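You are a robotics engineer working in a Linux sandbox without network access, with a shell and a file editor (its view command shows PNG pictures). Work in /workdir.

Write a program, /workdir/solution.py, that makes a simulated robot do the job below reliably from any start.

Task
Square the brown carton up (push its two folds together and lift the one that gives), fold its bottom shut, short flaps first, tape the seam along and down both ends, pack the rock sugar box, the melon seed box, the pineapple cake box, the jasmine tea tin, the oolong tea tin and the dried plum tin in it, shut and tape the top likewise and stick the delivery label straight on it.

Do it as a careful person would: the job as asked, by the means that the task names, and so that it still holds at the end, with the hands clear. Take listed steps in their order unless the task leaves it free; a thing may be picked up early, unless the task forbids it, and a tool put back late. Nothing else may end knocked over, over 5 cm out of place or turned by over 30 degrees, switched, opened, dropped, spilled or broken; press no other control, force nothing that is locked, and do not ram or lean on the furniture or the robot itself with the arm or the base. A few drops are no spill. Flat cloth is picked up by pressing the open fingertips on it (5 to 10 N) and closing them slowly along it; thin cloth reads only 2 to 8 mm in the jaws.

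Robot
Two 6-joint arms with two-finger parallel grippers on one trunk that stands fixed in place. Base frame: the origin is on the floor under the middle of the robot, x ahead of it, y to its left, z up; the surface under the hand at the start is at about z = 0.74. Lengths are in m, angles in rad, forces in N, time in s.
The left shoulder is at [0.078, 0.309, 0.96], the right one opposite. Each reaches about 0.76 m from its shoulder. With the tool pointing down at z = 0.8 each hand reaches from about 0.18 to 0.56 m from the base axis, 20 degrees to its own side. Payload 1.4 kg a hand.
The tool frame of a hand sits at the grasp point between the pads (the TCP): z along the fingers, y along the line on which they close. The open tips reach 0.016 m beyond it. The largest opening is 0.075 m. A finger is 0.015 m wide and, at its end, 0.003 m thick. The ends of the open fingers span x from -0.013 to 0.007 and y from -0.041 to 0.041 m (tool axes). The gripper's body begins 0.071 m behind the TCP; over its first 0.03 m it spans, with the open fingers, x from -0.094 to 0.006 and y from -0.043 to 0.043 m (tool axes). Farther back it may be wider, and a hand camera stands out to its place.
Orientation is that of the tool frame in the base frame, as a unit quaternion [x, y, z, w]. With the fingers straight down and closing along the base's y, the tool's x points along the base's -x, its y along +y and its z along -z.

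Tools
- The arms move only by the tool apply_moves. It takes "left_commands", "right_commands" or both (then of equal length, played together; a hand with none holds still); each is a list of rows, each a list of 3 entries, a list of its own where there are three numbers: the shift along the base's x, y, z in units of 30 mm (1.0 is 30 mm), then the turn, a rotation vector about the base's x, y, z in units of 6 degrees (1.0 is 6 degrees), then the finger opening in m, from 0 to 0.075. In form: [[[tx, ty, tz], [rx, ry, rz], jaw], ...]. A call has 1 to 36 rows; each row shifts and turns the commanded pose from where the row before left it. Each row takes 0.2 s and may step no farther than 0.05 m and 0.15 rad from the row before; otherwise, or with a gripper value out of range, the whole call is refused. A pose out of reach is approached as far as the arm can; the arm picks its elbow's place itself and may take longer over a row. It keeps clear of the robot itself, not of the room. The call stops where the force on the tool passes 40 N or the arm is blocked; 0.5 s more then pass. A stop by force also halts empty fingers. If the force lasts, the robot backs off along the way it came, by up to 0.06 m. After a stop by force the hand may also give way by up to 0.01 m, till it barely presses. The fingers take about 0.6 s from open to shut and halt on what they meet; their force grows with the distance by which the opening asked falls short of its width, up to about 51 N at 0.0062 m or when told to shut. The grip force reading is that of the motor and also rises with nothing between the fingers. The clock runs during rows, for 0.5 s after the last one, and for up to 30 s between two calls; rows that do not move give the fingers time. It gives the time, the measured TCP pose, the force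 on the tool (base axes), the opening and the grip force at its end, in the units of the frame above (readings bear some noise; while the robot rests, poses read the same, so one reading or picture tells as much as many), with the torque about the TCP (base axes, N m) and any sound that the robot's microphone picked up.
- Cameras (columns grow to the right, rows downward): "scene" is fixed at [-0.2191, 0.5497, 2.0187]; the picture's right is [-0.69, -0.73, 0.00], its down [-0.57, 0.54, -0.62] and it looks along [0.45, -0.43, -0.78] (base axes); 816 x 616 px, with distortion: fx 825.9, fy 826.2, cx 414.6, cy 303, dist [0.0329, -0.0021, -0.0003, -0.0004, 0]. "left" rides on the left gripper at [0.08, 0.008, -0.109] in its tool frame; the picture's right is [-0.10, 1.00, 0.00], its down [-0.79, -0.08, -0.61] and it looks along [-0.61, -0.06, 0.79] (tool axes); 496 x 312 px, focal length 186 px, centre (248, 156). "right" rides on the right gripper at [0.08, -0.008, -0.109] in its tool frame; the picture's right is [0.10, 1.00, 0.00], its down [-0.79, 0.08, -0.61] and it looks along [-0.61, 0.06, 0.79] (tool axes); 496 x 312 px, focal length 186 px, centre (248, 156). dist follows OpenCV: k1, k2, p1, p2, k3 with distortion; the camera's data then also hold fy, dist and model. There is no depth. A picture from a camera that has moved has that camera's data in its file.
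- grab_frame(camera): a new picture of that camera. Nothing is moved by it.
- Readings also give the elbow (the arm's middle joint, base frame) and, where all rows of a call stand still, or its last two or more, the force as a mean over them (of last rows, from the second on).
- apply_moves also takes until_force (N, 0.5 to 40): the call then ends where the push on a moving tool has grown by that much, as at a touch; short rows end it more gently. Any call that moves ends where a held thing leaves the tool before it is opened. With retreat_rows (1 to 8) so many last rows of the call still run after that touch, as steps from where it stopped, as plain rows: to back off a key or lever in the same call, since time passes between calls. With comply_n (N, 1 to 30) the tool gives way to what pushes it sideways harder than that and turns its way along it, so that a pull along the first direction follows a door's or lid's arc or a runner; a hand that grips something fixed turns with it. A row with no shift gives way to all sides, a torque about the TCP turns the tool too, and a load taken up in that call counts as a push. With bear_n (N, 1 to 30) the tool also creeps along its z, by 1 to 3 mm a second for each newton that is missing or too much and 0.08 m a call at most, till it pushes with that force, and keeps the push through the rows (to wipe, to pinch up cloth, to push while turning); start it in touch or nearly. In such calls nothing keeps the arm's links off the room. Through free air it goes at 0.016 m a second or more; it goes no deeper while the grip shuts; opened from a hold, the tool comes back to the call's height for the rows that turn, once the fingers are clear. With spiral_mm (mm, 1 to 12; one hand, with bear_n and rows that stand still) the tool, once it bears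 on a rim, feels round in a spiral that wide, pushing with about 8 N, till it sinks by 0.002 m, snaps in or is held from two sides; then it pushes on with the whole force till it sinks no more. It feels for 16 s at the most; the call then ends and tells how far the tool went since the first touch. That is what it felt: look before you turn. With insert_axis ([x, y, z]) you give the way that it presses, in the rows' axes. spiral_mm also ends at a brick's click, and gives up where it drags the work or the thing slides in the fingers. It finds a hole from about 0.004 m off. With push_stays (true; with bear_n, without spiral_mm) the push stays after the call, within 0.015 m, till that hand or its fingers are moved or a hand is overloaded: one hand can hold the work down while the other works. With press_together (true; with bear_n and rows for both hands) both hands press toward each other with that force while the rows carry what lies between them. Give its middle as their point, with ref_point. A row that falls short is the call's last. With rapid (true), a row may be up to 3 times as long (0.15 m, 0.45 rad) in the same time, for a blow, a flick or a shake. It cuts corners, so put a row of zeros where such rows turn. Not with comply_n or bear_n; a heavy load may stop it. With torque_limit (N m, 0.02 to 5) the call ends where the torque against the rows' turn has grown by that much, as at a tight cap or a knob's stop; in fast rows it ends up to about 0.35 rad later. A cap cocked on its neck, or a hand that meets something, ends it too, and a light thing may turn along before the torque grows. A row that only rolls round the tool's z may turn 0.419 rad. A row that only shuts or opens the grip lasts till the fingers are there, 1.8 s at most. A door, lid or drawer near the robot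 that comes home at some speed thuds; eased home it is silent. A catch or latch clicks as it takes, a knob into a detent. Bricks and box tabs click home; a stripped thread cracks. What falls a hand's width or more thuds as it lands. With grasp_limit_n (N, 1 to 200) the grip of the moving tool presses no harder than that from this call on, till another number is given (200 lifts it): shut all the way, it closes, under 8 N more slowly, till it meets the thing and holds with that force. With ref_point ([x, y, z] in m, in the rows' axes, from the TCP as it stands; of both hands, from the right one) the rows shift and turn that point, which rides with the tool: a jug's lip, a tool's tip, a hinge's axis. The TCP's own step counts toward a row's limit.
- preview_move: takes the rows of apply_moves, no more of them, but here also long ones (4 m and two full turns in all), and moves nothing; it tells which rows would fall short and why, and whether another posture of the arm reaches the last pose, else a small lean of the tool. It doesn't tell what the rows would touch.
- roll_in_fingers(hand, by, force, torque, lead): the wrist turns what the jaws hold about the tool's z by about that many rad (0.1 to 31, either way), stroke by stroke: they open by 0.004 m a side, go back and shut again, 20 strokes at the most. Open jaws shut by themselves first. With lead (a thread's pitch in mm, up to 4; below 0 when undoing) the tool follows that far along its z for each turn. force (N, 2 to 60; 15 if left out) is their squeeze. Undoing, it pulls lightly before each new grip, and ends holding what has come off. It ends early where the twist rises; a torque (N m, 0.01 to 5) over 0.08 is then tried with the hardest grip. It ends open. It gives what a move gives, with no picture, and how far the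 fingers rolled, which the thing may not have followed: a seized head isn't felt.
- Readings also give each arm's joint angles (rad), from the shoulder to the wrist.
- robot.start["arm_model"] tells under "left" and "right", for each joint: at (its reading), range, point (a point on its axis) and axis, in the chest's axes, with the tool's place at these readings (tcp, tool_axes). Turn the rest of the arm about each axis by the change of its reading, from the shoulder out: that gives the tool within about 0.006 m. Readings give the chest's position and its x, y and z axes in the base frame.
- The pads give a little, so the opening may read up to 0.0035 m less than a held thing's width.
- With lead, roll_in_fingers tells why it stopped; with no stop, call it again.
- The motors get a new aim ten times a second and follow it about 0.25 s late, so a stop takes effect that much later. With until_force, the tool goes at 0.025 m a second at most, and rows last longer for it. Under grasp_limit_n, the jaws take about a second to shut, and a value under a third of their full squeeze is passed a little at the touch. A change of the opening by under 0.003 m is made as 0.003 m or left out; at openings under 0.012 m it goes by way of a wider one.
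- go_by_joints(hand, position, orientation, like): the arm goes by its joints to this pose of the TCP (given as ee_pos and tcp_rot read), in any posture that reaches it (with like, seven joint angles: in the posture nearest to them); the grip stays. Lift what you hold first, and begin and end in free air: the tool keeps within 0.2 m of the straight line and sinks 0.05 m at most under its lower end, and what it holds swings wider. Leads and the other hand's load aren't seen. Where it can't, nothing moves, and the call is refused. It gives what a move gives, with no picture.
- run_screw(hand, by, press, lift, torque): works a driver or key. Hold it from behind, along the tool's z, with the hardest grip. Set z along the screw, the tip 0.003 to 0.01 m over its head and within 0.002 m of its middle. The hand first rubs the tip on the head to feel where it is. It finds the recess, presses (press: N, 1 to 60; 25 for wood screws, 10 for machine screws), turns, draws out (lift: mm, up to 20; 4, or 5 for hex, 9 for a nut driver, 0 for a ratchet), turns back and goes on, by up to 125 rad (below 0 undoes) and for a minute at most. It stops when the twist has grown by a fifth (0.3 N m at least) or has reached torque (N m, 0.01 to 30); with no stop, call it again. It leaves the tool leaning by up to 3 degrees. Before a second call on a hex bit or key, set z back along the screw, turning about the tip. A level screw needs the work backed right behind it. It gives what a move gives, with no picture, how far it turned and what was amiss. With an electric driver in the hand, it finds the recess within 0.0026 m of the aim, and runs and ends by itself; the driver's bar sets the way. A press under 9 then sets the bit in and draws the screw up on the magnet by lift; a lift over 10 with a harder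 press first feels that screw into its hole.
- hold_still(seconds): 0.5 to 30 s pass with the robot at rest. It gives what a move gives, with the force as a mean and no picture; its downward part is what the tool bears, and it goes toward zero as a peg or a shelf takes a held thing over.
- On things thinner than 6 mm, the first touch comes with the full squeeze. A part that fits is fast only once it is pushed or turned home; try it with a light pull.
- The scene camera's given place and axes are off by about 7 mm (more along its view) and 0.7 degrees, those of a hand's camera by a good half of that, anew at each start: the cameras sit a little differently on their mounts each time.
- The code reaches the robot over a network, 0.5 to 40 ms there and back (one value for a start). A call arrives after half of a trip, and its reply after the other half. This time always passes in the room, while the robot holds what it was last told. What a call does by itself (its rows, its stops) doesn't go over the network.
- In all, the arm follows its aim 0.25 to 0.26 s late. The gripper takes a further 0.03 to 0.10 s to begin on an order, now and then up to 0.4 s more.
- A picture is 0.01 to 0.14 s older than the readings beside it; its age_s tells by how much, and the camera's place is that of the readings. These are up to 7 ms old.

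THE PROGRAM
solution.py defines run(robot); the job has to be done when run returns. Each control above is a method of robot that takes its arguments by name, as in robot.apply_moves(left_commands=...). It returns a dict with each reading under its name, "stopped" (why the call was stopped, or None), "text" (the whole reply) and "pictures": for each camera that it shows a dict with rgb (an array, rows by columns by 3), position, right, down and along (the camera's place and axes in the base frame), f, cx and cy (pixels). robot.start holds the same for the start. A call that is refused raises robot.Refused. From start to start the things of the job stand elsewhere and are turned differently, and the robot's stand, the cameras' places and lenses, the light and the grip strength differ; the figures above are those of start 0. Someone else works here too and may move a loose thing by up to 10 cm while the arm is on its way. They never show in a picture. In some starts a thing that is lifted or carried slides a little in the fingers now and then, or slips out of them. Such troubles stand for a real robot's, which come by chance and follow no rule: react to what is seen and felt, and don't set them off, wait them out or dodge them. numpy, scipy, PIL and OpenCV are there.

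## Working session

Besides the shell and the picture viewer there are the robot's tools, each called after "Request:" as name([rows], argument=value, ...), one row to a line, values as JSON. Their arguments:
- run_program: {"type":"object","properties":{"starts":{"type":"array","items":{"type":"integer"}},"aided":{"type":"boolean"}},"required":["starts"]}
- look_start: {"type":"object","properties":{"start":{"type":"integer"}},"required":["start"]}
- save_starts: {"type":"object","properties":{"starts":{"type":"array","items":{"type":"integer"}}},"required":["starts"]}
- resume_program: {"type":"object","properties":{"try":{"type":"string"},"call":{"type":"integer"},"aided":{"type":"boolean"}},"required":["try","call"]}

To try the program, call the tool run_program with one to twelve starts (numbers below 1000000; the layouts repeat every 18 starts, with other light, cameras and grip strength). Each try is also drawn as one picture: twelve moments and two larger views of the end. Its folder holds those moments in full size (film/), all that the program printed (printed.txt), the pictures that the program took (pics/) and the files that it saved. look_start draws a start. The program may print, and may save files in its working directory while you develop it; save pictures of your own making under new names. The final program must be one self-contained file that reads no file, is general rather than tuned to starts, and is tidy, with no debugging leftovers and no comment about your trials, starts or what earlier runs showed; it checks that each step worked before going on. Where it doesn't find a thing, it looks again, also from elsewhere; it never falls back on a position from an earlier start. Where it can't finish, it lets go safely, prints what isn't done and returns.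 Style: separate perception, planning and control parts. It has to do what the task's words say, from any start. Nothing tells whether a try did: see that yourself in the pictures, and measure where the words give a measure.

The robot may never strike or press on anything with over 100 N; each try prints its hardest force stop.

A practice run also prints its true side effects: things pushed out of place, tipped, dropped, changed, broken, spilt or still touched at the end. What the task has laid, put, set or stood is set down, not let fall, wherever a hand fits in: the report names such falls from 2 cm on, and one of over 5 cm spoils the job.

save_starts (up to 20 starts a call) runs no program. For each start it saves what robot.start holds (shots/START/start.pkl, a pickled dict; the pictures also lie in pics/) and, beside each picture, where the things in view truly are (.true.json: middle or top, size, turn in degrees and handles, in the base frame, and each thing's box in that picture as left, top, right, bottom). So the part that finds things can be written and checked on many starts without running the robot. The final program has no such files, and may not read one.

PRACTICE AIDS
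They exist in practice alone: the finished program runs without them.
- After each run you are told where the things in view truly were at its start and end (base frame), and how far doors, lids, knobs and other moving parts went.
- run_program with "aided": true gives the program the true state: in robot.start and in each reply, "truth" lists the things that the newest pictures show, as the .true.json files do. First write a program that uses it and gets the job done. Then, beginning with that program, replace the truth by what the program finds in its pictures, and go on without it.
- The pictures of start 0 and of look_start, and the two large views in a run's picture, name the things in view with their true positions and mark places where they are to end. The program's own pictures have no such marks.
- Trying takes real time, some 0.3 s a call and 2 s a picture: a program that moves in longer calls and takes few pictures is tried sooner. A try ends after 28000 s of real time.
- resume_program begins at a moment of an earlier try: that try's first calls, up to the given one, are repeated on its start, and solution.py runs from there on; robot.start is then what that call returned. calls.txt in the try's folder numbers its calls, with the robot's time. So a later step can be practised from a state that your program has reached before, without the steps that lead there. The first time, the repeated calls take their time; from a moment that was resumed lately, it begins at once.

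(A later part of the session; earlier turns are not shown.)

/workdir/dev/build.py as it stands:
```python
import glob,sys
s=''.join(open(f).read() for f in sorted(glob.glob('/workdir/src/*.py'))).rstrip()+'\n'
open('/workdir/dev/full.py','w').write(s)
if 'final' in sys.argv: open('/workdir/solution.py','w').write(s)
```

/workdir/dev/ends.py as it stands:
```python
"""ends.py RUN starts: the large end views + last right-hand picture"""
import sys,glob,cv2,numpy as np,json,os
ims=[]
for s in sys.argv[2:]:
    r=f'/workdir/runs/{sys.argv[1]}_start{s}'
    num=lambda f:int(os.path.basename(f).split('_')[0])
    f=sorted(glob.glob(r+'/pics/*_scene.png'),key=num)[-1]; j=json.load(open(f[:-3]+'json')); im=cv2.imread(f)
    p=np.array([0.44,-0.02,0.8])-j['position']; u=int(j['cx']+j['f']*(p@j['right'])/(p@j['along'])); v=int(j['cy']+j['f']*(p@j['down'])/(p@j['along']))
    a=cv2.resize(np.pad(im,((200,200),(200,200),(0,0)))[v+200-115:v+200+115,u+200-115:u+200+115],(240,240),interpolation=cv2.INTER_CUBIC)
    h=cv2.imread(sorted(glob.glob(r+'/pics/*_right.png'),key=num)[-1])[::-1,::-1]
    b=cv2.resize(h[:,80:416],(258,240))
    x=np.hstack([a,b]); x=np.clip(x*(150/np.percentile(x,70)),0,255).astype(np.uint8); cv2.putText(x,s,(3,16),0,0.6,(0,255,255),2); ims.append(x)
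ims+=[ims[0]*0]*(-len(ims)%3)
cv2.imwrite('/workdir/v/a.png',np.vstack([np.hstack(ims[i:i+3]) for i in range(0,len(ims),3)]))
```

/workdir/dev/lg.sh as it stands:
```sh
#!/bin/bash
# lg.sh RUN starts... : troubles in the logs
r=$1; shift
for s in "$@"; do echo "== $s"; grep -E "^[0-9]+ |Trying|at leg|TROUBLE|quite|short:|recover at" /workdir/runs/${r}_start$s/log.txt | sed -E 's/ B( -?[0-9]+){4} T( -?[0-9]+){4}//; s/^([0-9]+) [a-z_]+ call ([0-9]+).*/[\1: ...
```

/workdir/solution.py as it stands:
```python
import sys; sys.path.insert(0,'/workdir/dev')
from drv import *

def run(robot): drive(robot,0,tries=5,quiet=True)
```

Request:
run_program(starts=[121,122,123,124,125,126,127,128,129,130,131,132], aided=true)

```text
start 121: the program ran to its end; ended at 1902 s after 909 calls; force stops 0; side effects: none; picture: runs/134_start121/film.png
truly, at the start (base frame, m): brown carton middle [0.419, -0.168, 0.742], turned -73.0 degrees; rock sugar box middle [0.283, 0.184, 0.758], turned 61.0 degrees; brown carton inside top [0.376, -0.181, 0.818], turned -73.0 degrees; melon seed box middle [0.382, 0.164, 0.759], turned 44.0 degrees; pineapple cake box middle [0.508, 0.206, 0.755], turned -53.0 degrees; jasmine tea tin middle [0.289, 0.022, 0.76], turned -49.0 degrees; oolong tea tin middle [0.515, 0.065, 0.76], turned 126.0 degrees; dried plum tin middle [0.636, 0.137, 0.757], turned 70.0 degrees; delivery label middle [0.672, -0.091, 0.815], turned -119.0 degrees; brown carton left bottom flap middle [0.328, -0.159, 0.748], turned to 0.0 degrees (shut 90.0, open 0.0); brown carton front bottom flap middle [0.334, -0.194, 0.742], turned to 0.0 degrees (shut 90.0, open 0.0); brown carton left wall middle [0.409, -0.135, 0.748], turned to 2.0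 degrees (shut 90.0, open 0.0); brown carton back bottom flap middle [0.377, -0.337, 0.751], turned to 0.0 degrees (shut 90.0, open 0.0); brown carton left top flap middle [0.49, -0.11, 0.748], turned to 0.0 degrees (shut 90.0, open 0.0); brown carton front top flap middle [0.504, -0.143, 0.742], turned to 0.0 degrees (shut 90.0, open 0.0); brown carton back wall middle [0.462, -0.312, 0.751], turned to 178.0 degrees (shut 90.0, open 0.0)
truly, at the end (base frame, m): brown carton middle [0.433, 0.002, 0.792], turned -119.0 degrees; dried plum tin middle [0.307, -0.007, 0.804], turned -43.0 degrees; delivery label middle [0.394, 0.03, 0.846], turned -28.0 degrees
truly, parts that move: brown carton left bottom flap turns from 90 (shut) to 0 (open) degrees: 0 at the start, 0 to 154.3 on the way, 89.7 at the end; brown carton front bottom flap turns from 90 (shut) to 0 (open) degrees: 0 at the start, -2.4 to 90.3 on the way, 90 at the end; brown carton left wall turns from 90 (shut) to 0 (open) degrees: 2 at the start, 2 to 135 on the way, 89.9 at the end; brown carton back bottom flap turns from 90 (shut) to 0 (open) degrees: 0 at the start, 0 to 90.3 on the way, 90 at the end; brown carton left top flap turns from 90 (shut) to 0 (open) degrees: 0 at the start, -1.5 to 147.7 on the way, 89.7 at the end; brown carton front top flap turns from 90 (shut) to 0 (open) degrees: 0 at the start, -1 to 89.8 on the way, 89.7 at the end; brown carton back wall turns from 90 (shut) to 0 (open) degrees: 178 at the start, 45 to 178 on the way, 90.1 at the end; brown carton back top flap turns from 90 (shut) to 0 (open) degrees: 0 at the start, -2.3 to 89.7 on the way, 89.3 at the end
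DONE recovered at []

start 122: the program ran to its end; ended at 1879 s after 822 calls; force stops 0; side effects: none; picture: runs/134_start122/film.png
truly, at the start (base frame, m): brown carton middle [0.352, -0.226, 0.742], turned -92.0 degrees; rock sugar box middle [0.257, 0.132, 0.758], turned 43.0 degrees; brown carton inside top [0.308, -0.225, 0.818], turned -92.0 degrees; melon seed box middle [0.364, 0.091, 0.759], turned -55.0 degrees; pineapple cake box middle [0.57, 0.122, 0.755], turned -83.0 degrees; jasmine tea tin middle [0.325, -0.048, 0.76], turned 120.0 degrees; oolong tea tin middle [0.435, 0.001, 0.76], turned 0.0 degrees; dried plum tin middle [0.481, 0.082, 0.757], turned 122.0 degrees; delivery label middle [0.587, -0.086, 0.815], turned -90.0 degrees; brown carton left wall middle [0.354, -0.191, 0.748], turned to 2.0 degrees (shut 90.0, open 0.0); brown carton left bottom flap middle [0.269, -0.188, 0.748], turned to 0.0 degrees (shut 90.0, open 0.0); brown carton front bottom flap middle [0.264, -0.223, 0.742], turned to 0.0 degrees (shut 90.0, open 0.0); brown carton left top flap middle [0.439, -0.194, 0.748], turned to 0.0 degrees (shut 90.0, open 0.0); brown carton front top flap middle [0.441, -0.23, 0.742], turned to 0.0 degrees (shut 90.0, open 0.0); brown carton back wall middle [0.347, -0.376, 0.751], turned to 178.0 degrees (shut 90.0, open 0.0); brown carton back bottom flap middle [0.258, -0.373, 0.751], turned to 0.0 degrees (shut 90.0, open 0.0)
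truly, at the end (base frame, m): brown carton middle [0.57, 0.089, 0.792], turned -116.0 degrees; brown carton inside top [0.501, 0.122, 0.748], turned -116.0 degrees; melon seed box middle [0.527, 0.097, 0.765], turned 155.0 degrees; pineapple cake box middle [0.443, 0.072, 0.802], turned 142.0 degrees; oolong tea tin middle [0.503, 0.035, 0.767], turned -82.0 degrees; dried plum tin middle [0.503, 0.039, 0.804], turned 14.0 degrees; delivery label middle [0.472, 0.135, 0.845], turned -27.0 degrees; red tape gun middle [0.362, -0.55, 0.769], turned 3.0 degrees; brown carton back top flap middle [0.466, 0.139, 0.843], turned to 89.8 degrees (shut 90.0, open 0.0)
truly, parts that move: brown carton left wall turns from 90 (shut) to 0 (open) degrees: 2 at the start, 2 to 135 on the way, 89.9 at the end; brown carton left bottom flap turns from 90 (shut) to 0 (open) degrees: 0 at the start, 0 to 157.9 on the way, 91.3 at the end; brown carton front bottom flap turns from 90 (shut) to 0 (open) degrees: 0 at the start, -2.5 to 90.3 on the way, 90 at the end; brown carton left top flap turns from 90 (shut) to 0 (open) degrees: 0 at the start, -1.3 to 154.1 on the way, 91.9 at the end; brown carton front top flap turns from 90 (shut) to 0 (open) degrees: 0 at the start, -1.1 to 90.3 on the way, 90 at the end; brown carton back wall turns from 90 (shut) to 0 (open) degrees: 178 at the start, 45 to 178 on the way, 90.1 at the end; brown carton back bottom flap turns from 90 (shut) to 0 (open) degrees: 0 at the start, 0 to 90.3 on the way, 90 at the end; brown carton back top flap turns from 90 (shut) to 0 (open) degrees: 0 at the start, -1.8 to 90.2 on the way, 89.8 at the end
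DONE recovered at []

start 123: the program ran to its end; ended at 1909 s after 917 calls; force stops 0; side effects: none; picture: runs/134_start123/film.png
truly, at the start (base frame, m): brown carton middle [0.382, -0.215, 0.742], turned -75.0 degrees; rock sugar box middle [0.395, 0.12, 0.758], turned -60.0 degrees; brown carton inside top [0.339, -0.226, 0.818], turned -75.0 degrees; melon seed box middle [0.454, -0.004, 0.759], turned 178.0 degrees; pineapple cake box middle [0.618, 0.006, 0.755], turned 69.0 degrees; jasmine tea tin middle [0.359, 0.032, 0.76], turned 62.0 degrees; oolong tea tin middle [0.622, 0.103, 0.76], turned 25.0 degrees; dried plum tin middle [0.531, 0.141, 0.757], turned 54.0 degrees; delivery label middle [0.617, -0.142, 0.815], turned -89.0 degrees; brown carton left bottom flap middle [0.291, -0.202, 0.748], turned to 0.0 degrees (shut 90.0, open 0.0); brown carton front bottom flap middle [0.296, -0.237, 0.742], turned to 0.0 degrees (shut 90.0, open 0.0); brown carton left wall middle [0.373, -0.181, 0.748], turned to 2.0 degrees (shut 90.0, open 0.0); brown carton back bottom flap middle [0.335, -0.382, 0.751], turned to 0.0 degrees (shut 90.0, open 0.0); brown carton back wall middle [0.42, -0.36, 0.751], turned to 178.0 degrees (shut 90.0, open 0.0); brown carton left top flap middle [0.456, -0.159, 0.748], turned to 0.0 degrees (shut 90.0, open 0.0); brown carton front top flap middle [0.468, -0.192, 0.742], turned to 0.0 degrees (shut 90.0, open 0.0)
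truly, at the end (base frame, m): brown carton middle [0.435, -0.006, 0.792], turned -117.0 degrees; rock sugar box middle [0.336, 0.04, 0.763], turned 148.0 degrees; brown carton inside top [0.366, 0.028, 0.748], turned -117.0 degrees; melon seed box middle [0.393, 0.003, 0.764], turned -27.0 degrees; jasmine tea tin middle [0.307, -0.019, 0.767], turned -85.0 degrees; oolong tea tin middle [0.367, -0.052, 0.801], turned -102.0 degrees; dried plum tin middle [0.364, -0.051, 0.764], turned -133.0 degrees; delivery label middle [0.396, 0.015, 0.845], turned -27.0 degrees
truly, parts that move: brown carton left bottom flap turns from 90 (shut) to 0 (open) degrees: 0 at the start, 0 to 151.1 on the way, 89.7 at the end; brown carton front bottom flap turns from 90 (shut) to 0 (open) degrees: 0 at the start, -2.7 to 90.3 on the way, 90 at the end; brown carton left wall turns from 90 (shut) to 0 (open) degrees: 2 at the start, 2 to 135 on the way, 90.5 at the end; brown carton back bottom flap turns from 90 (shut) to 0 (open) degrees: 0 at the start, 0 to 90.3 on the way, 90 at the end; brown carton back wall turns from 90 (shut) to 0 (open) degrees: 178 at the start, 45 to 178 on the way, 89.5 at the end; brown carton left top flap turns from 90 (shut) to 0 (open) degrees: 0 at the start, 0 to 152.9 on the way, 91.3 at the end; brown carton front top flap turns from 90 (shut) to 0 (open) degrees: 0 at the start, -1.7 to 90.3 on the way, 90.1 at the end; brown carton back top flap turns from 90 (shut) to 0 (open) degrees: 0 at the start, -2.7 to 90.2 on the way, 89.8 at the end
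DONE recovered at []

start 124: the program ran to its end; ended at 2457 s after 1134 calls; force stops 0; side effects: none; picture: runs/134_start124/film.png
truly, at the start (base frame, m): brown carton middle [0.444, -0.236, 0.742], turned -83.0 degrees; rock sugar box middle [0.477, 0.015, 0.758], turned 127.0 degrees; brown carton inside top [0.4, -0.241, 0.818], turned -83.0 degrees; melon seed box middle [0.41, -0.072, 0.759], turned -105.0 degrees; pineapple cake box middle [0.575, 0.01, 0.755], turned 156.0 degrees; jasmine tea tin middle [0.295, -0.06, 0.76], turned -51.0 degrees; oolong tea tin middle [0.276, 0.056, 0.76], turned -64.0 degrees; dried plum tin middle [0.65, -0.099, 0.757], turned -105.0 degrees; delivery label middle [0.628, -0.212, 0.815], turned -98.0 degrees; brown carton front bottom flap middle [0.356, -0.246, 0.742], turned to 0.0 degrees (shut 90.0, open 0.0); brown carton left bottom flap middle [0.356, -0.211, 0.748], turned to 0.0 degrees (shut 90.0, open 0.0); brown carton back bottom flap middle [0.373, -0.395, 0.751], turned to 0.0 degrees (shut 90.0, open 0.0); brown carton left wall middle [0.44, -0.201, 0.748], turned to 2.0 degrees (shut 90.0, open 0.0); brown carton back wall middle [0.462, -0.384, 0.751], turned to 178.0 degrees (shut 90.0, open 0.0); brown carton front top flap middle [0.533, -0.225, 0.742], turned to 0.0 degrees (shut 90.0, open 0.0); brown carton left top flap middle [0.525, -0.191, 0.748], turned to 0.0 degrees (shut 90.0, open 0.0)
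truly, at the end (base frame, m): brown carton middle [0.461, -0.016, 0.792], turned -117.0 degrees; brown carton inside top [0.392, 0.019, 0.748], turned -117.0 degrees; delivery label middle [0.424, 0.006, 0.845], turned -27.0 degrees
truly, parts that move: brown carton front bottom flap turns from 90 (shut) to 0 (open) degrees: 0 at the start, -2.2 to 90.4 on the way, 90 at the end; brown carton left bottom flap turns from 90 (shut) to 0 (open) degrees: 0 at the start, 0 to 152.8 on the way, 89.7 at the end; brown carton back bottom flap turns from 90 (shut) to 0 (open) degrees: 0 at the start, -0.3 to 90.3 on the way, 90 at the end; brown carton left wall turns from 90 (shut) to 0 (open) degrees: 2 at the start, 2 to 135 on the way, 89.8 at the end; brown carton back wall turns from 90 (shut) to 0 (open) degrees: 178 at the start, 45 to 178 on the way, 90.2 at the end; brown carton front top flap turns from 90 (shut) to 0 (open) degrees: 0 at the start, -1.2 to 90.3 on the way, 90.1 at the end; brown carton left top flap turns from 90 (shut) to 0 (open) degrees: 0 at the start, -1.5 to 145.2 on the way, 89.8 at the end; brown carton back top flap turns from 90 (shut) to 0 (open) degrees: 0 at the start, -2.3 to 90.3 on the way, 89.9 at the end
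DONE recovered at [114, 889, 951]

start 125: the program ran to its end; ended at 2035 s after 920 calls; force stops 0; side effects: none; picture: runs/134_start125/film.png
truly, at the start (base frame, m): rock sugar box middle [0.574, 0.239, 0.758], turned 177.0 degrees; brown carton inside top [0.392, -0.149, 0.818], turned -93.0 degrees; melon seed box middle [0.525, 0.013, 0.759], turned 143.0 degrees; pineapple cake box middle [0.418, 0.005, 0.755], turned 82.0 degrees; jasmine tea tin middle [0.275, 0.031, 0.76], turned 61.0 degrees; oolong tea tin middle [0.649, 0.185, 0.76], turned 34.0 degrees; dried plum tin middle [0.502, 0.15, 0.757], turned 132.0 degrees; delivery label middle [0.629, -0.04, 0.815], turned -90.0 degrees; brown carton front bottom flap middle [0.348, -0.147, 0.742], turned to 0.0 degrees (shut 90.0, open 0.0); brown carton back bottom flap middle [0.341, -0.297, 0.751], turned to 0.0 degrees (shut 90.0, open 0.0); brown carton left bottom flap middle [0.354, -0.112, 0.748], turned to 0.0 degrees (shut 90.0, open 0.0); brown carton back wall middle [0.43, -0.301, 0.751], turned to 178.0 degrees (shut 90.0, open 0.0); brown carton left wall middle [0.438, -0.116, 0.748], turned to 2.0 degrees (shut 90.0, open 0.0); brown carton front top flap middle [0.526, -0.155, 0.742], turned to 0.0 degrees (shut 90.0, open 0.0); brown carton back top flap middle [0.518, -0.305, 0.751], turned to 0.0 degrees (shut 90.0, open 0.0); brown carton left top flap middle [0.523, -0.12, 0.748], turned to 0.0 degrees (shut 90.0, open 0.0)
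truly, at the end (base frame, m): brown carton middle [0.432, 0.076, 0.792], turned -119.0 degrees; oolong tea tin middle [0.306, 0.075, 0.802], turned -76.0 degrees; delivery label middle [0.386, 0.096, 0.845], turned -29.0 degrees; brown carton left top flap middle [0.4, 0.177, 0.838], turned to 91.8 degrees (shut 90.0, open 0.0); brown carton back top flap middle [0.331, 0.131, 0.843], turned to 89.9 degrees (shut 90.0, open 0.0); brown carton left wall middle [0.418, 0.211, 0.792], turned to 89.9 degrees (shut 90.0, open 0.0); brown carton back wall middle [0.297, 0.15, 0.792], turned to 90.1 degrees (shut 90.0, open 0.0); long post middle [0.419, -0.721, 0.827], turned 90.0 degrees
truly, parts that move: brown carton front bottom flap turns from 90 (shut) to 0 (open) degrees: 0 at the start, -2.2 to 90.3 on the way, 90 at the end; brown carton back bottom flap turns from 90 (shut) to 0 (open) degrees: 0 at the start, 0 to 90.4 on the way, 90 at the end; brown carton left bottom flap turns from 90 (shut) to 0 (open) degrees: 0 at the start, 0 to 157.5 on the way, 91.4 at the end; brown carton back wall turns from 90 (shut) to 0 (open) degrees: 178 at the start, 45 to 178 on the way, 90.1 at the end; brown carton left wall turns from 90 (shut) to 0 (open) degrees: 2 at the start, 2 to 135 on the way, 89.9 at the end; brown carton front top flap turns from 90 (shut) to 0 (open) degrees: 0 at the start, -1 to 90.3 on the way, 90.1 at the end; brown carton back top flap turns from 90 (shut) to 0 (open) degrees: 0 at the start, -2.4 to 90.3 on the way, 89.9 at the end; brown carton left top flap turns from 90 (shut) to 0 (open) degrees: 0 at the start, -1.5 to 153.4 on the way, 91.8 at the end
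DONE recovered at [464]

start 126: the program ran to its end; ended at 1991 s after 972 calls; force stops 0; side effects: none; picture: runs/134_start126/film.png
truly, at the start (base frame, m): brown carton middle [0.411, -0.158, 0.742], turned -86.0 degrees; rock sugar box middle [0.603, 0.145, 0.758], turned 8.0 degrees; brown carton inside top [0.366, -0.162, 0.818], turned -86.0 degrees; melon seed box middle [0.45, 0.15, 0.759], turned 157.0 degrees; pineapple cake box middle [0.66, -0.007, 0.755], turned -118.0 degrees; jasmine tea tin middle [0.34, 0.171, 0.76], turned -101.0 degrees; oolong tea tin middle [0.47, 0.046, 0.76], turned 104.0 degrees; dried plum tin middle [0.544, 0.015, 0.757], turned -81.0 degrees; delivery label middle [0.629, -0.14, 0.815], turned -90.0 degrees; brown carton left bottom flap middle [0.324, -0.13, 0.748], turned to 0.0 degrees (shut 90.0, open 0.0); brown carton front bottom flap middle [0.322, -0.165, 0.742], turned to 0.0 degrees (shut 90.0, open 0.0); brown carton left wall middle [0.408, -0.123, 0.748], turned to 2.0 degrees (shut 90.0, open 0.0); brown carton back bottom flap middle [0.333, -0.314, 0.751], turned to 0.0 degrees (shut 90.0, open 0.0); brown carton back wall middle [0.422, -0.308, 0.751], turned to 178.0 degrees (shut 90.0, open 0.0); brown carton left top flap middle [0.493, -0.117, 0.748], turned to 0.0 degrees (shut 90.0, open 0.0); brown carton front top flap middle [0.5, -0.152, 0.742], turned to 0.0 degrees (shut 90.0, open 0.0)
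truly, at the end (base frame, m): brown carton middle [0.45, 0.009, 0.792], turned -117.0 degrees; pineapple cake box middle [0.321, -0.007, 0.802], turned 142.0 degrees; delivery label middle [0.416, 0.031, 0.845], turned -27.0 degrees; red tape gun middle [0.43, -0.607, 0.769], turned 5.0 degrees
truly, parts that move: brown carton left bottom flap turns from 90 (shut) to 0 (open) degrees: 0 at the start, 0 to 153.3 on the way, 89.7 at the end; brown carton front bottom flap turns from 90 (shut) to 0 (open) degrees: 0 at the start, -3.4 to 90.3 on the way, 90 at the end; brown carton left wall turns from 90 (shut) to 0 (open) degrees: 2 at the start, 2 to 135 on the way, 89.9 at the end; brown carton back bottom flap turns from 90 (shut) to 0 (open) degrees: 0 at the start, -0.6 to 90.3 on the way, 90 at the end; brown carton back wall turns from 90 (shut) to 0 (open) degrees: 178 at the start, 45 to 178 on the way, 90.1 at the end; brown carton left top flap turns from 90 (shut) to 0 (open) degrees: 0 at the start, -0.9 to 156 on the way, 93.1 at the end; brown carton front top flap turns from 90 (shut) to 0 (open) degrees: 0 at the start, -1.8 to 90.3 on the way, 90.1 at the end; brown carton back top flap turns from 90 (shut) to 0 (open) degrees: 0 at the start, -1.9 to 90.3 on the way, 89.9 at the end
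DONE recovered at [171, 474, 788]

start 127: the program ran to its end; ended at 1899 s after 929 calls; force stops 0; side effects: none; picture: runs/134_start127/film.png
truly, at the start (base frame, m): brown carton middle [0.411, -0.16, 0.742], turned -114.0 degrees; rock sugar box middle [0.599, 0.136, 0.758], turned -101.0 degrees; brown carton inside top [0.371, -0.141, 0.818], turned -114.0 degrees; melon seed box middle [0.479, 0.181, 0.759], turned 26.0 degrees; pineapple cake box middle [0.694, 0.06, 0.755], turned 163.0 degrees; jasmine tea tin middle [0.327, 0.125, 0.76], turned 53.0 degrees; oolong tea tin middle [0.43, 0.081, 0.76], turned -174.0 degrees; dried plum tin middle [0.57, 0.036, 0.757], turned 80.0 degrees; delivery label middle [0.633, -0.088, 0.815], turned -98.0 degrees; brown carton left bottom flap middle [0.348, -0.093, 0.748], turned to 0.0 degrees (shut 90.0, open 0.0); brown carton front bottom flap middle [0.33, -0.124, 0.742], turned to 0.0 degrees (shut 90.0, open 0.0); brown carton left wall middle [0.426, -0.127, 0.748], turned to 2.0 degrees (shut 90.0, open 0.0); brown carton back bottom flap middle [0.269, -0.261, 0.751], turned to 0.0 degrees (shut 90.0, open 0.0); brown carton back wall middle [0.351, -0.297, 0.751], turned to 178.0 degrees (shut 90.0, open 0.0); brown carton left top flap middle [0.503, -0.162, 0.748], turned to 0.0 degrees (shut 90.0, open 0.0); brown carton front top flap middle [0.493, -0.196, 0.742], turned to 0.0 degrees (shut 90.0, open 0.0)
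truly, at the end (base frame, m): brown carton middle [0.434, 0.024, 0.792], turned -119.0 degrees; pineapple cake box middle [0.305, 0.01, 0.802], turned -39.0 degrees; delivery label middle [0.399, 0.055, 0.845], turned -29.0 degrees; brown carton left top flap middle [0.402, 0.126, 0.837], turned to 93.4 degrees (shut 90.0, open 0.0)
truly, parts that move: brown carton left bottom flap turns from 90 (shut) to 0 (open) degrees: 0 at the start, 0 to 157 on the way, 91.3 at the end; brown carton front bottom flap turns from 90 (shut) to 0 (open) degrees: 0 at the start, -2.1 to 90.3 on the way, 90 at the end; brown carton left wall turns from 90 (shut) to 0 (open) degrees: 2 at the start, 2 to 135 on the way, 90 at the end; brown carton back bottom flap turns from 90 (shut) to 0 (open) degrees: 0 at the start, -0.2 to 90.3 on the way, 90 at the end; brown carton back wall turns from 90 (shut) to 0 (open) degrees: 178 at the start, 45 to 178 on the way, 90 at the end; brown carton left top flap turns from 90 (shut) to 0 (open) degrees: 0 at the start, -1.5 to 156.5 on the way, 93.4 at the end; brown carton front top flap turns from 90 (shut) to 0 (open) degrees: 0 at the start, -1.4 to 90.3 on the way, 90.1 at the end; brown carton back top flap turns from 90 (shut) to 0 (open) degrees: 0 at the start, -1.7 to 90.3 on the way, 89.9 at the end
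DONE recovered at []

start 128: the program ran to its end; ended at 2294 s after 1049 calls; force stops 0; side effects: none; picture: runs/134_start128/film.png
truly, at the start (base frame, m): brown carton middle [0.414, -0.255, 0.742], turned -70.0 degrees; rock sugar box middle [0.398, 0.015, 0.758], turned 84.0 degrees; brown carton inside top [0.372, -0.271, 0.818], turned -70.0 degrees; melon seed box middle [0.569, -0.056, 0.759], turned -124.0 degrees; pineapple cake box middle [0.7, -0.083, 0.755], turned -158.0 degrees; jasmine tea tin middle [0.486, 0.099, 0.76], turned -179.0 degrees; oolong tea tin middle [0.661, 0.047, 0.76], turned 134.0 degrees; dried plum tin middle [0.457, -0.059, 0.757], turned 82.0 degrees; delivery label middle [0.649, -0.212, 0.815], turned -95.0 degrees; brown carton left bottom flap middle [0.322, -0.252, 0.748], turned to 0.0 degrees (shut 90.0, open 0.0); brown carton front bottom flap middle [0.331, -0.286, 0.742], turned to 0.0 degrees (shut 90.0, open 0.0); brown carton left wall middle [0.402, -0.223, 0.748], turned to 2.0 degrees (shut 90.0, open 0.0); brown carton left top flap middle [0.482, -0.193, 0.748], turned to 0.0 degrees (shut 90.0, open 0.0); brown carton front top flap middle [0.497, -0.225, 0.742], turned to 0.0 degrees (shut 90.0, open 0.0); brown carton back bottom flap middle [0.383, -0.427, 0.751], turned to 0.0 degrees (shut 90.0, open 0.0); brown carton back wall middle [0.466, -0.396, 0.751], turned to 178.0 degrees (shut 90.0, open 0.0)
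truly, at the end (base frame, m): brown carton middle [0.464, -0.026, 0.792], turned -115.0 degrees; brown carton inside top [0.394, 0.007, 0.748], turned -115.0 degrees; melon seed box middle [0.36, 0.011, 0.765], turned -26.0 degrees; pineapple cake box middle [0.337, -0.042, 0.799], turned 144.0 degrees; oolong tea tin middle [0.408, -0.07, 0.807], turned 16.0 degrees; delivery label middle [0.419, -0.004, 0.845], turned -25.0 degrees
truly, parts that move: brown carton left bottom flap turns from 90 (shut) to 0 (open) degrees: 0 at the start, 0 to 154.6 on the way, 89.7 at the end; brown carton front bottom flap turns from 90 (shut) to 0 (open) degrees: 0 at the start, -2.3 to 90.3 on the way, 90 at the end; brown carton left wall turns from 90 (shut) to 0 (open) degrees: 2 at the start, 2 to 135 on the way, 92 at the end; brown carton left top flap turns from 90 (shut) to 0 (open) degrees: 0 at the start, -1.5 to 156.9 on the way, 93.7 at the end; brown carton front top flap turns from 90 (shut) to 0 (open) degrees: 0 at the start, -2.4 to 90.3 on the way, 90.1 at the end; brown carton back bottom flap turns from 90 (shut) to 0 (open) degrees: 0 at the start, 0 to 90.4 on the way, 90 at the end; brown carton back wall turns from 90 (shut) to 0 (open) degrees: 178 at the start, 45 to 178 on the way, 88 at the end; brown carton back top flap turns from 90 (shut) to 0 (open) degrees: 0 at the start, -2 to 90.3 on the way, 89.9 at the end
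DONE recovered at [321, 627, 694, 790]

start 129: the program ran to its end; ended at 2370 s after 1099 calls; force stops 0; side effects: none; picture: runs/134_start129/film.png
truly, at the start (base frame, m): brown carton middle [0.397, -0.244, 0.742], turned -83.0 degrees; rock sugar box middle [0.328, 0.072, 0.758], turned -166.0 degrees; brown carton inside top [0.352, -0.249, 0.818], turned -83.0 degrees; melon seed box middle [0.606, 0.113, 0.759], turned 10.0 degrees; pineapple cake box middle [0.278, 0.156, 0.755], turned 96.0 degrees; jasmine tea tin middle [0.472, 0.11, 0.76], turned -86.0 degrees; oolong tea tin middle [0.4, -0.057, 0.76], turned 161.0 degrees; dried plum tin middle [0.507, 0.02, 0.757], turned -114.0 degrees; delivery label middle [0.669, -0.085, 0.815], turned -70.0 degrees; brown carton left bottom flap middle [0.308, -0.219, 0.748], turned to 0.0 degrees (shut 90.0, open 0.0); brown carton left wall middle [0.392, -0.209, 0.748], turned to 2.0 degrees (shut 90.0, open 0.0); brown carton front bottom flap middle [0.309, -0.255, 0.742], turned to 0.0 degrees (shut 90.0, open 0.0); brown carton left top flap middle [0.477, -0.198, 0.748], turned to 0.0 degrees (shut 90.0, open 0.0); brown carton front top flap middle [0.485, -0.233, 0.742], turned to 0.0 degrees (shut 90.0, open 0.0); brown carton back bottom flap middle [0.327, -0.403, 0.751], turned to 0.0 degrees (shut 90.0, open 0.0); brown carton back wall middle [0.415, -0.392, 0.751], turned to 178.0 degrees (shut 90.0, open 0.0)
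truly, at the end (base frame, m): brown carton middle [0.463, -0.019, 0.792], turned -117.0 degrees; delivery label middle [0.425, 0.006, 0.845], turned -29.0 degrees
truly, parts that move: brown carton left bottom flap turns from 90 (shut) to 0 (open) degrees: 0 at the start, 0 to 156.4 on the way, 90.4 at the end; brown carton left wall turns from 90 (shut) to 0 (open) degrees: 2 at the start, 2 to 135 on the way, 91.4 at the end; brown carton front bottom flap turns from 90 (shut) to 0 (open) degrees: 0 at the start, -2.7 to 90.4 on the way, 90 at the end; brown carton left top flap turns from 90 (shut) to 0 (open) degrees: 0 at the start, -1.4 to 153.4 on the way, 91.7 at the end; brown carton front top flap turns from 90 (shut) to 0 (open) degrees: 0 at the start, -3 to 90.3 on the way, 90.2 at the end; brown carton back bottom flap turns from 90 (shut) to 0 (open) degrees: 0 at the start, 0 to 90.4 on the way, 90 at the end; brown carton back wall turns from 90 (shut) to 0 (open) degrees: 178 at the start, 45 to 178 on the way, 88.6 at the end; brown carton right bottom flap turns from 90 (shut) to 0 (open) degrees: -0 at the start, -0 to 151 on the way, 89.7 at the end
DONE recovered at [785, 938]

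start 130: the program ran to its end; ended at 1941 s after 976 calls; force stops 0; side effects: none; picture: runs/134_start130/film.png
truly, at the start (base frame, m): brown carton middle [0.473, -0.29, 0.742], turned -68.0 degrees; rock sugar box middle [0.53, -0.104, 0.758], turned 82.0 degrees; brown carton inside top [0.432, -0.307, 0.818], turned -68.0 degrees; melon seed box middle [0.686, -0.004, 0.759], turned -68.0 degrees; pineapple cake box middle [0.425, 0.086, 0.755], turned -134.0 degrees; jasmine tea tin middle [0.319, 0.011, 0.76], turned -159.0 degrees; oolong tea tin middle [0.546, -0.012, 0.76], turned 4.0 degrees; dried plum tin middle [0.396, -0.085, 0.757], turned -101.0 degrees; delivery label middle [0.657, -0.183, 0.815], turned -69.0 degrees; brown carton left bottom flap middle [0.381, -0.289, 0.748], turned to 0.0 degrees (shut 90.0, open 0.0); brown carton front bottom flap middle [0.391, -0.323, 0.742], turned to 0.0 degrees (shut 90.0, open 0.0); brown carton left wall middle [0.46, -0.258, 0.748], turned to 2.0 degrees (shut 90.0, open 0.0); brown carton back bottom flap middle [0.447, -0.463, 0.751], turned to 0.0 degrees (shut 90.0, open 0.0); brown carton back wall middle [0.529, -0.43, 0.751], turned to 178.0 degrees (shut 90.0, open 0.0); brown carton left top flap middle [0.539, -0.226, 0.748], turned to 0.0 degrees (shut 90.0, open 0.0); brown carton front top flap middle [0.556, -0.257, 0.742], turned to 0.0 degrees (shut 90.0, open 0.0)
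truly, at the end (base frame, m): brown carton middle [0.468, -0.023, 0.792], turned -115.0 degrees; brown carton inside top [0.399, 0.01, 0.748], turned -115.0 degrees; pineapple cake box middle [0.342, -0.036, 0.802], turned 144.0 degrees; delivery label middle [0.418, -0.006, 0.845], turned -25.0 degrees
truly, parts that move: brown carton left bottom flap turns from 90 (shut) to 0 (open) degrees: 0 at the start, 0 to 154.2 on the way, 89.7 at the end; brown carton front bottom flap turns from 90 (shut) to 0 (open) degrees: 0 at the start, -1.9 to 90.3 on the way, 90 at the end; brown carton left wall turns from 90 (shut) to 0 (open) degrees: 2 at the start, 2 to 96.5 on the way, 89.8 at the end; brown carton back bottom flap turns from 90 (shut) to 0 (open) degrees: 0 at the start, -0.3 to 90.3 on the way, 90 at the end; brown carton back wall turns from 90 (shut) to 0 (open) degrees: 178 at the start, 45 to 178 on the way, 90.2 at the end; brown carton left top flap turns from 90 (shut) to 0 (open) degrees: 0 at the start, -1.4 to 157.7 on the way, 94.4 at the end; brown carton front top flap turns from 90 (shut) to 0 (open) degrees: 0 at the start, -1 to 90.3 on the way, 90.1 at the end; brown carton back top flap turns from 90 (shut) to 0 (open) degrees: 0 at the start, -1.9 to 90.1 on the way, 89.8 at the end
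DONE recovered at []

start 131: the program ran to its end; ended at 1911 s after 910 calls; force stops 0; side effects: none; picture: runs/134_start131/film.png
truly, at the start (base frame, m): brown carton middle [0.442, -0.226, 0.742], turned -98.0 degrees; rock sugar box middle [0.34, 0.131, 0.758], turned 131.0 degrees; brown carton inside top [0.398, -0.22, 0.818], turned -98.0 degrees; melon seed box middle [0.671, 0.105, 0.759], turned 12.0 degrees; pineapple cake box middle [0.577, -0.005, 0.755], turned -168.0 degrees; jasmine tea tin middle [0.458, 0.103, 0.76], turned -96.0 degrees; oolong tea tin middle [0.459, -0.027, 0.76], turned 47.0 degrees; dried plum tin middle [0.367, 0.01, 0.757], turned -178.0 degrees; delivery label middle [0.679, -0.152, 0.815], turned -82.0 degrees; brown carton front bottom flap middle [0.354, -0.214, 0.742], turned to 0.0 degrees (shut 90.0, open 0.0); brown carton left bottom flap middle [0.363, -0.18, 0.748], turned to 0.0 degrees (shut 90.0, open 0.0); brown carton back bottom flap middle [0.333, -0.362, 0.751], turned to 0.0 degrees (shut 90.0, open 0.0); brown carton left wall middle [0.447, -0.191, 0.748], turned to 2.0 degrees (shut 90.0, open 0.0); brown carton back wall middle [0.421, -0.375, 0.751], turned to 178.0 degrees (shut 90.0, open 0.0); brown carton left top flap middle [0.531, -0.203, 0.748], turned to 0.0 degrees (shut 90.0, open 0.0); brown carton front top flap middle [0.53, -0.239, 0.742], turned to 0.0 degrees (shut 90.0, open 0.0)
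truly, at the end (base frame, m): brown carton middle [0.465, -0.024, 0.792], turned -118.0 degrees; pineapple cake box middle [0.34, -0.036, 0.802], turned 142.0 degrees; delivery label middle [0.426, -0.002, 0.845], turned -28.0 degrees
truly, parts that move: brown carton front bottom flap turns from 90 (shut) to 0 (open) degrees: 0 at the start, -3.2 to 90.3 on the way, 90 at the end; brown carton left bottom flap turns from 90 (shut) to 0 (open) degrees: 0 at the start, 0 to 151.9 on the way, 89.7 at the end; brown carton back bottom flap turns from 90 (shut) to 0 (open) degrees: 0 at the start, -0.4 to 90.3 on the way, 90 at the end; brown carton left wall turns from 90 (shut) to 0 (open) degrees: 2 at the start, 2 to 135 on the way, 90 at the end; brown carton back wall turns from 90 (shut) to 0 (open) degrees: 178 at the start, 45 to 178 on the way, 90 at the end; brown carton left top flap turns from 90 (shut) to 0 (open) degrees: 0 at the start, -1.5 to 154.1 on the way, 92.2 at the end; brown carton front top flap turns from 90 (shut) to 0 (open) degrees: 0 at the start, -1.5 to 90.3 on the way, 90.1 at the end; brown carton right bottom flap turns from 90 (shut) to 0 (open) degrees: -0 at the start, -0 to 141.1 on the way, 89.7 at the end
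DONE recovered at [188]

start 132: the program ran to its end; ended at 1945 s after 894 calls; force stops 0; side effects: none; picture: runs/134_start132/film.png
truly, at the start (base frame, m): brown carton middle [0.45, -0.204, 0.742], turned -71.0 degrees; rock sugar box middle [0.365, 0.137, 0.758], turned -10.0 degrees; brown carton inside top [0.408, -0.219, 0.818], turned -71.0 degrees; melon seed box middle [0.485, 0.147, 0.759], turned 136.0 degrees; pineapple cake box middle [0.649, 0.107, 0.755], turned -103.0 degrees; jasmine tea tin middle [0.415, 0.01, 0.76], turned 158.0 degrees; oolong tea tin middle [0.76, 0.069, 0.76], turned -36.0 degrees; dried plum tin middle [0.538, -0.003, 0.757], turned 33.0 degrees; delivery label middle [0.656, -0.058, 0.815], turned -97.0 degrees; brown carton left bottom flap middle [0.358, -0.198, 0.748], turned to 0.0 degrees (shut 90.0, open 0.0); brown carton front bottom flap middle [0.366, -0.233, 0.742], turned to 0.0 degrees (shut 90.0, open 0.0); brown carton left wall middle [0.439, -0.171, 0.748], turned to 2.0 degrees (shut 90.0, open 0.0); brown carton back bottom flap middle [0.414, -0.375, 0.751], turned to 0.0 degrees (shut 90.0, open 0.0); brown carton left top flap middle [0.519, -0.144, 0.748], turned to 0.0 degrees (shut 90.0, open 0.0); brown carton back wall middle [0.498, -0.346, 0.751], turned to 178.0 degrees (shut 90.0, open 0.0); brown carton front top flap middle [0.534, -0.176, 0.742], turned to 0.0 degrees (shut 90.0, open 0.0)
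truly, at the end (base frame, m): brown carton middle [0.445, 0.041, 0.792], turned -117.0 degrees; oolong tea tin middle [0.319, 0.033, 0.807], turned -146.0 degrees; delivery label middle [0.403, 0.069, 0.845], turned -27.0 degrees; brown carton left top flap middle [0.409, 0.142, 0.837], turned to 93.3 degrees (shut 90.0, open 0.0); brown carton back top flap middle [0.341, 0.093, 0.843], turned to 89.9 degrees (shut 90.0, open 0.0); brown carton left wall middle [0.426, 0.176, 0.792], turned to 89.9 degrees (shut 90.0, open 0.0)
truly, parts that move: brown carton left bottom flap turns from 90 (shut) to 0 (open) degrees: 0 at the start, 0 to 156.9 on the way, 91.1 at the end; brown carton front bottom flap turns from 90 (shut) to 0 (open) degrees: 0 at the start, -2.4 to 90.3 on the way, 90 at the end; brown carton left wall turns from 90 (shut) to 0 (open) degrees: 2 at the start, 2 to 135 on the way, 89.9 at the end; brown carton back bottom flap turns from 90 (shut) to 0 (open) degrees: 0 at the start, 0 to 90.3 on the way, 90 at the end; brown carton left top flap turns from 90 (shut) to 0 (open) degrees: 0 at the start, -1.3 to 155.9 on the way, 93.3 at the end; brown carton back wall turns from 90 (shut) to 0 (open) degrees: 178 at the start, 45 to 178 on the way, 90.1 at the end; brown carton front top flap turns from 90 (shut) to 0 (open) degrees: 0 at the start, -1.9 to 90.3 on the way, 90.1 at the end; brown carton back top flap turns from 90 (shut) to 0 (open) degrees: 0 at the start, -2.6 to 90.3 on the way, 89.9 at the end
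DONE recovered at []
```

```bash
cd /workdir; python3 dev/build.py final; dev/lg.sh 134 124 125 126 128 129 130 131; python3 dev/ends.py 134 121 122 123 124 125 126 127 128 129 130 131 132
```

```text
== 124
[0:67] the oolong tea tin is not between the fingers, which are 0.000 m apart. (rec 114) [1:206] [2:231] [3:276] [4:427] [5:480] [6:726] [7:783]  at leg 7 of 18 [528 63 792] y-38 t90 sh90 [ 28. -43. -48.] 0.0218 the right hand is not where it should be. (rec 889)  at leg 7 of 18 [527 62 792] y-39 t90 sh90 [ 30. -45. -47.] 0.0218 (rec 951) [8:1044] [9:1063] [10:1130] [11:1134] 
== 125
[0:67] [1:147] [2:172] [3:213] [4:339] [5:394] the pineapple cake box is not between the fingers, which are 0.000 m apart. (rec 464) [6:646] [7:701] [8:831] [9:849] [10:916] [11:920] 
== 126
[0:67] [1:130] [2:158]  at leg 8 of 13 [ 321 -137 866] y-85 t90 sh100 [ 22. -35. 32.] 0.0 the right hand is not where it should be. (rec 171) [3:234] [4:347] [5:400]  at leg 0 of 1 [ 430 -121 792] y-12 t90 sh90 [0. 0. 6.] 0.0192 stopped in row 7 (left hand): the held thing left the tool. (rec 474) [6:649] [7:707]  at leg 0 of 18 [ 514 -134 792] y-51 t90 sh90 [ -54. -205. -127.] 0.0 stopped in row 13 (right hand): the held thing left the tool. (rec 788) [8:889] [9:904] [10:968] [11:972] 
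== 128
[0:67] [1:170] [2:185] [3:227]  at leg 0 of 18 [ 386 -188 866] y-47 t90 sh92 [ 26. -192. -178.] 0.0 stopped in row 21 (right hand): the held thing left the tool. (rec 321) [4:461] [5:503]  at leg 0 of 1 [ 427 -122 792] y-12 t90 sh92 [ 0. -2. -3.] 0.0201 stopped in row 7 (right hand): the held thing left the tool. (rec 627) no way to pack the pineapple cake box. (rec 694) [6:755] the right flap has sprung back. (rec 790) [7:819] [8:963] [9:981] [10:1045] [11:1049] 
== 129
[0:67] [1:169] [2:183] [3:225] [4:368] [5:420] [6:649] [7:702]  at leg 0 of 18 [513 -83 792] y-50 t90 sh92 [ 43. -95. -21.] 0.0 stopped in row 31 (right hand): the held thing left the tool. (rec 785) the seam is not taped. (rec 938) [8:1015] [9:1031] [10:1095] [11:1099] 
== 130
[0:67] [1:193] [2:208] [3:251] [4:417] [5:459] [6:696] [7:751] [8:883] [9:903] [10:972] [11:976] 
== 131
[0:67] [1:149] [2:175]  at leg 8 of 13 [ 311 -135 866] y-86 t90 sh101 [ 17. -34. 32.] 0.0 the right hand is not where it should be. (rec 188) [3:248] [4:377] [5:430] [6:657] [7:713] [8:837] [9:840] [10:904] [11:910] 
```

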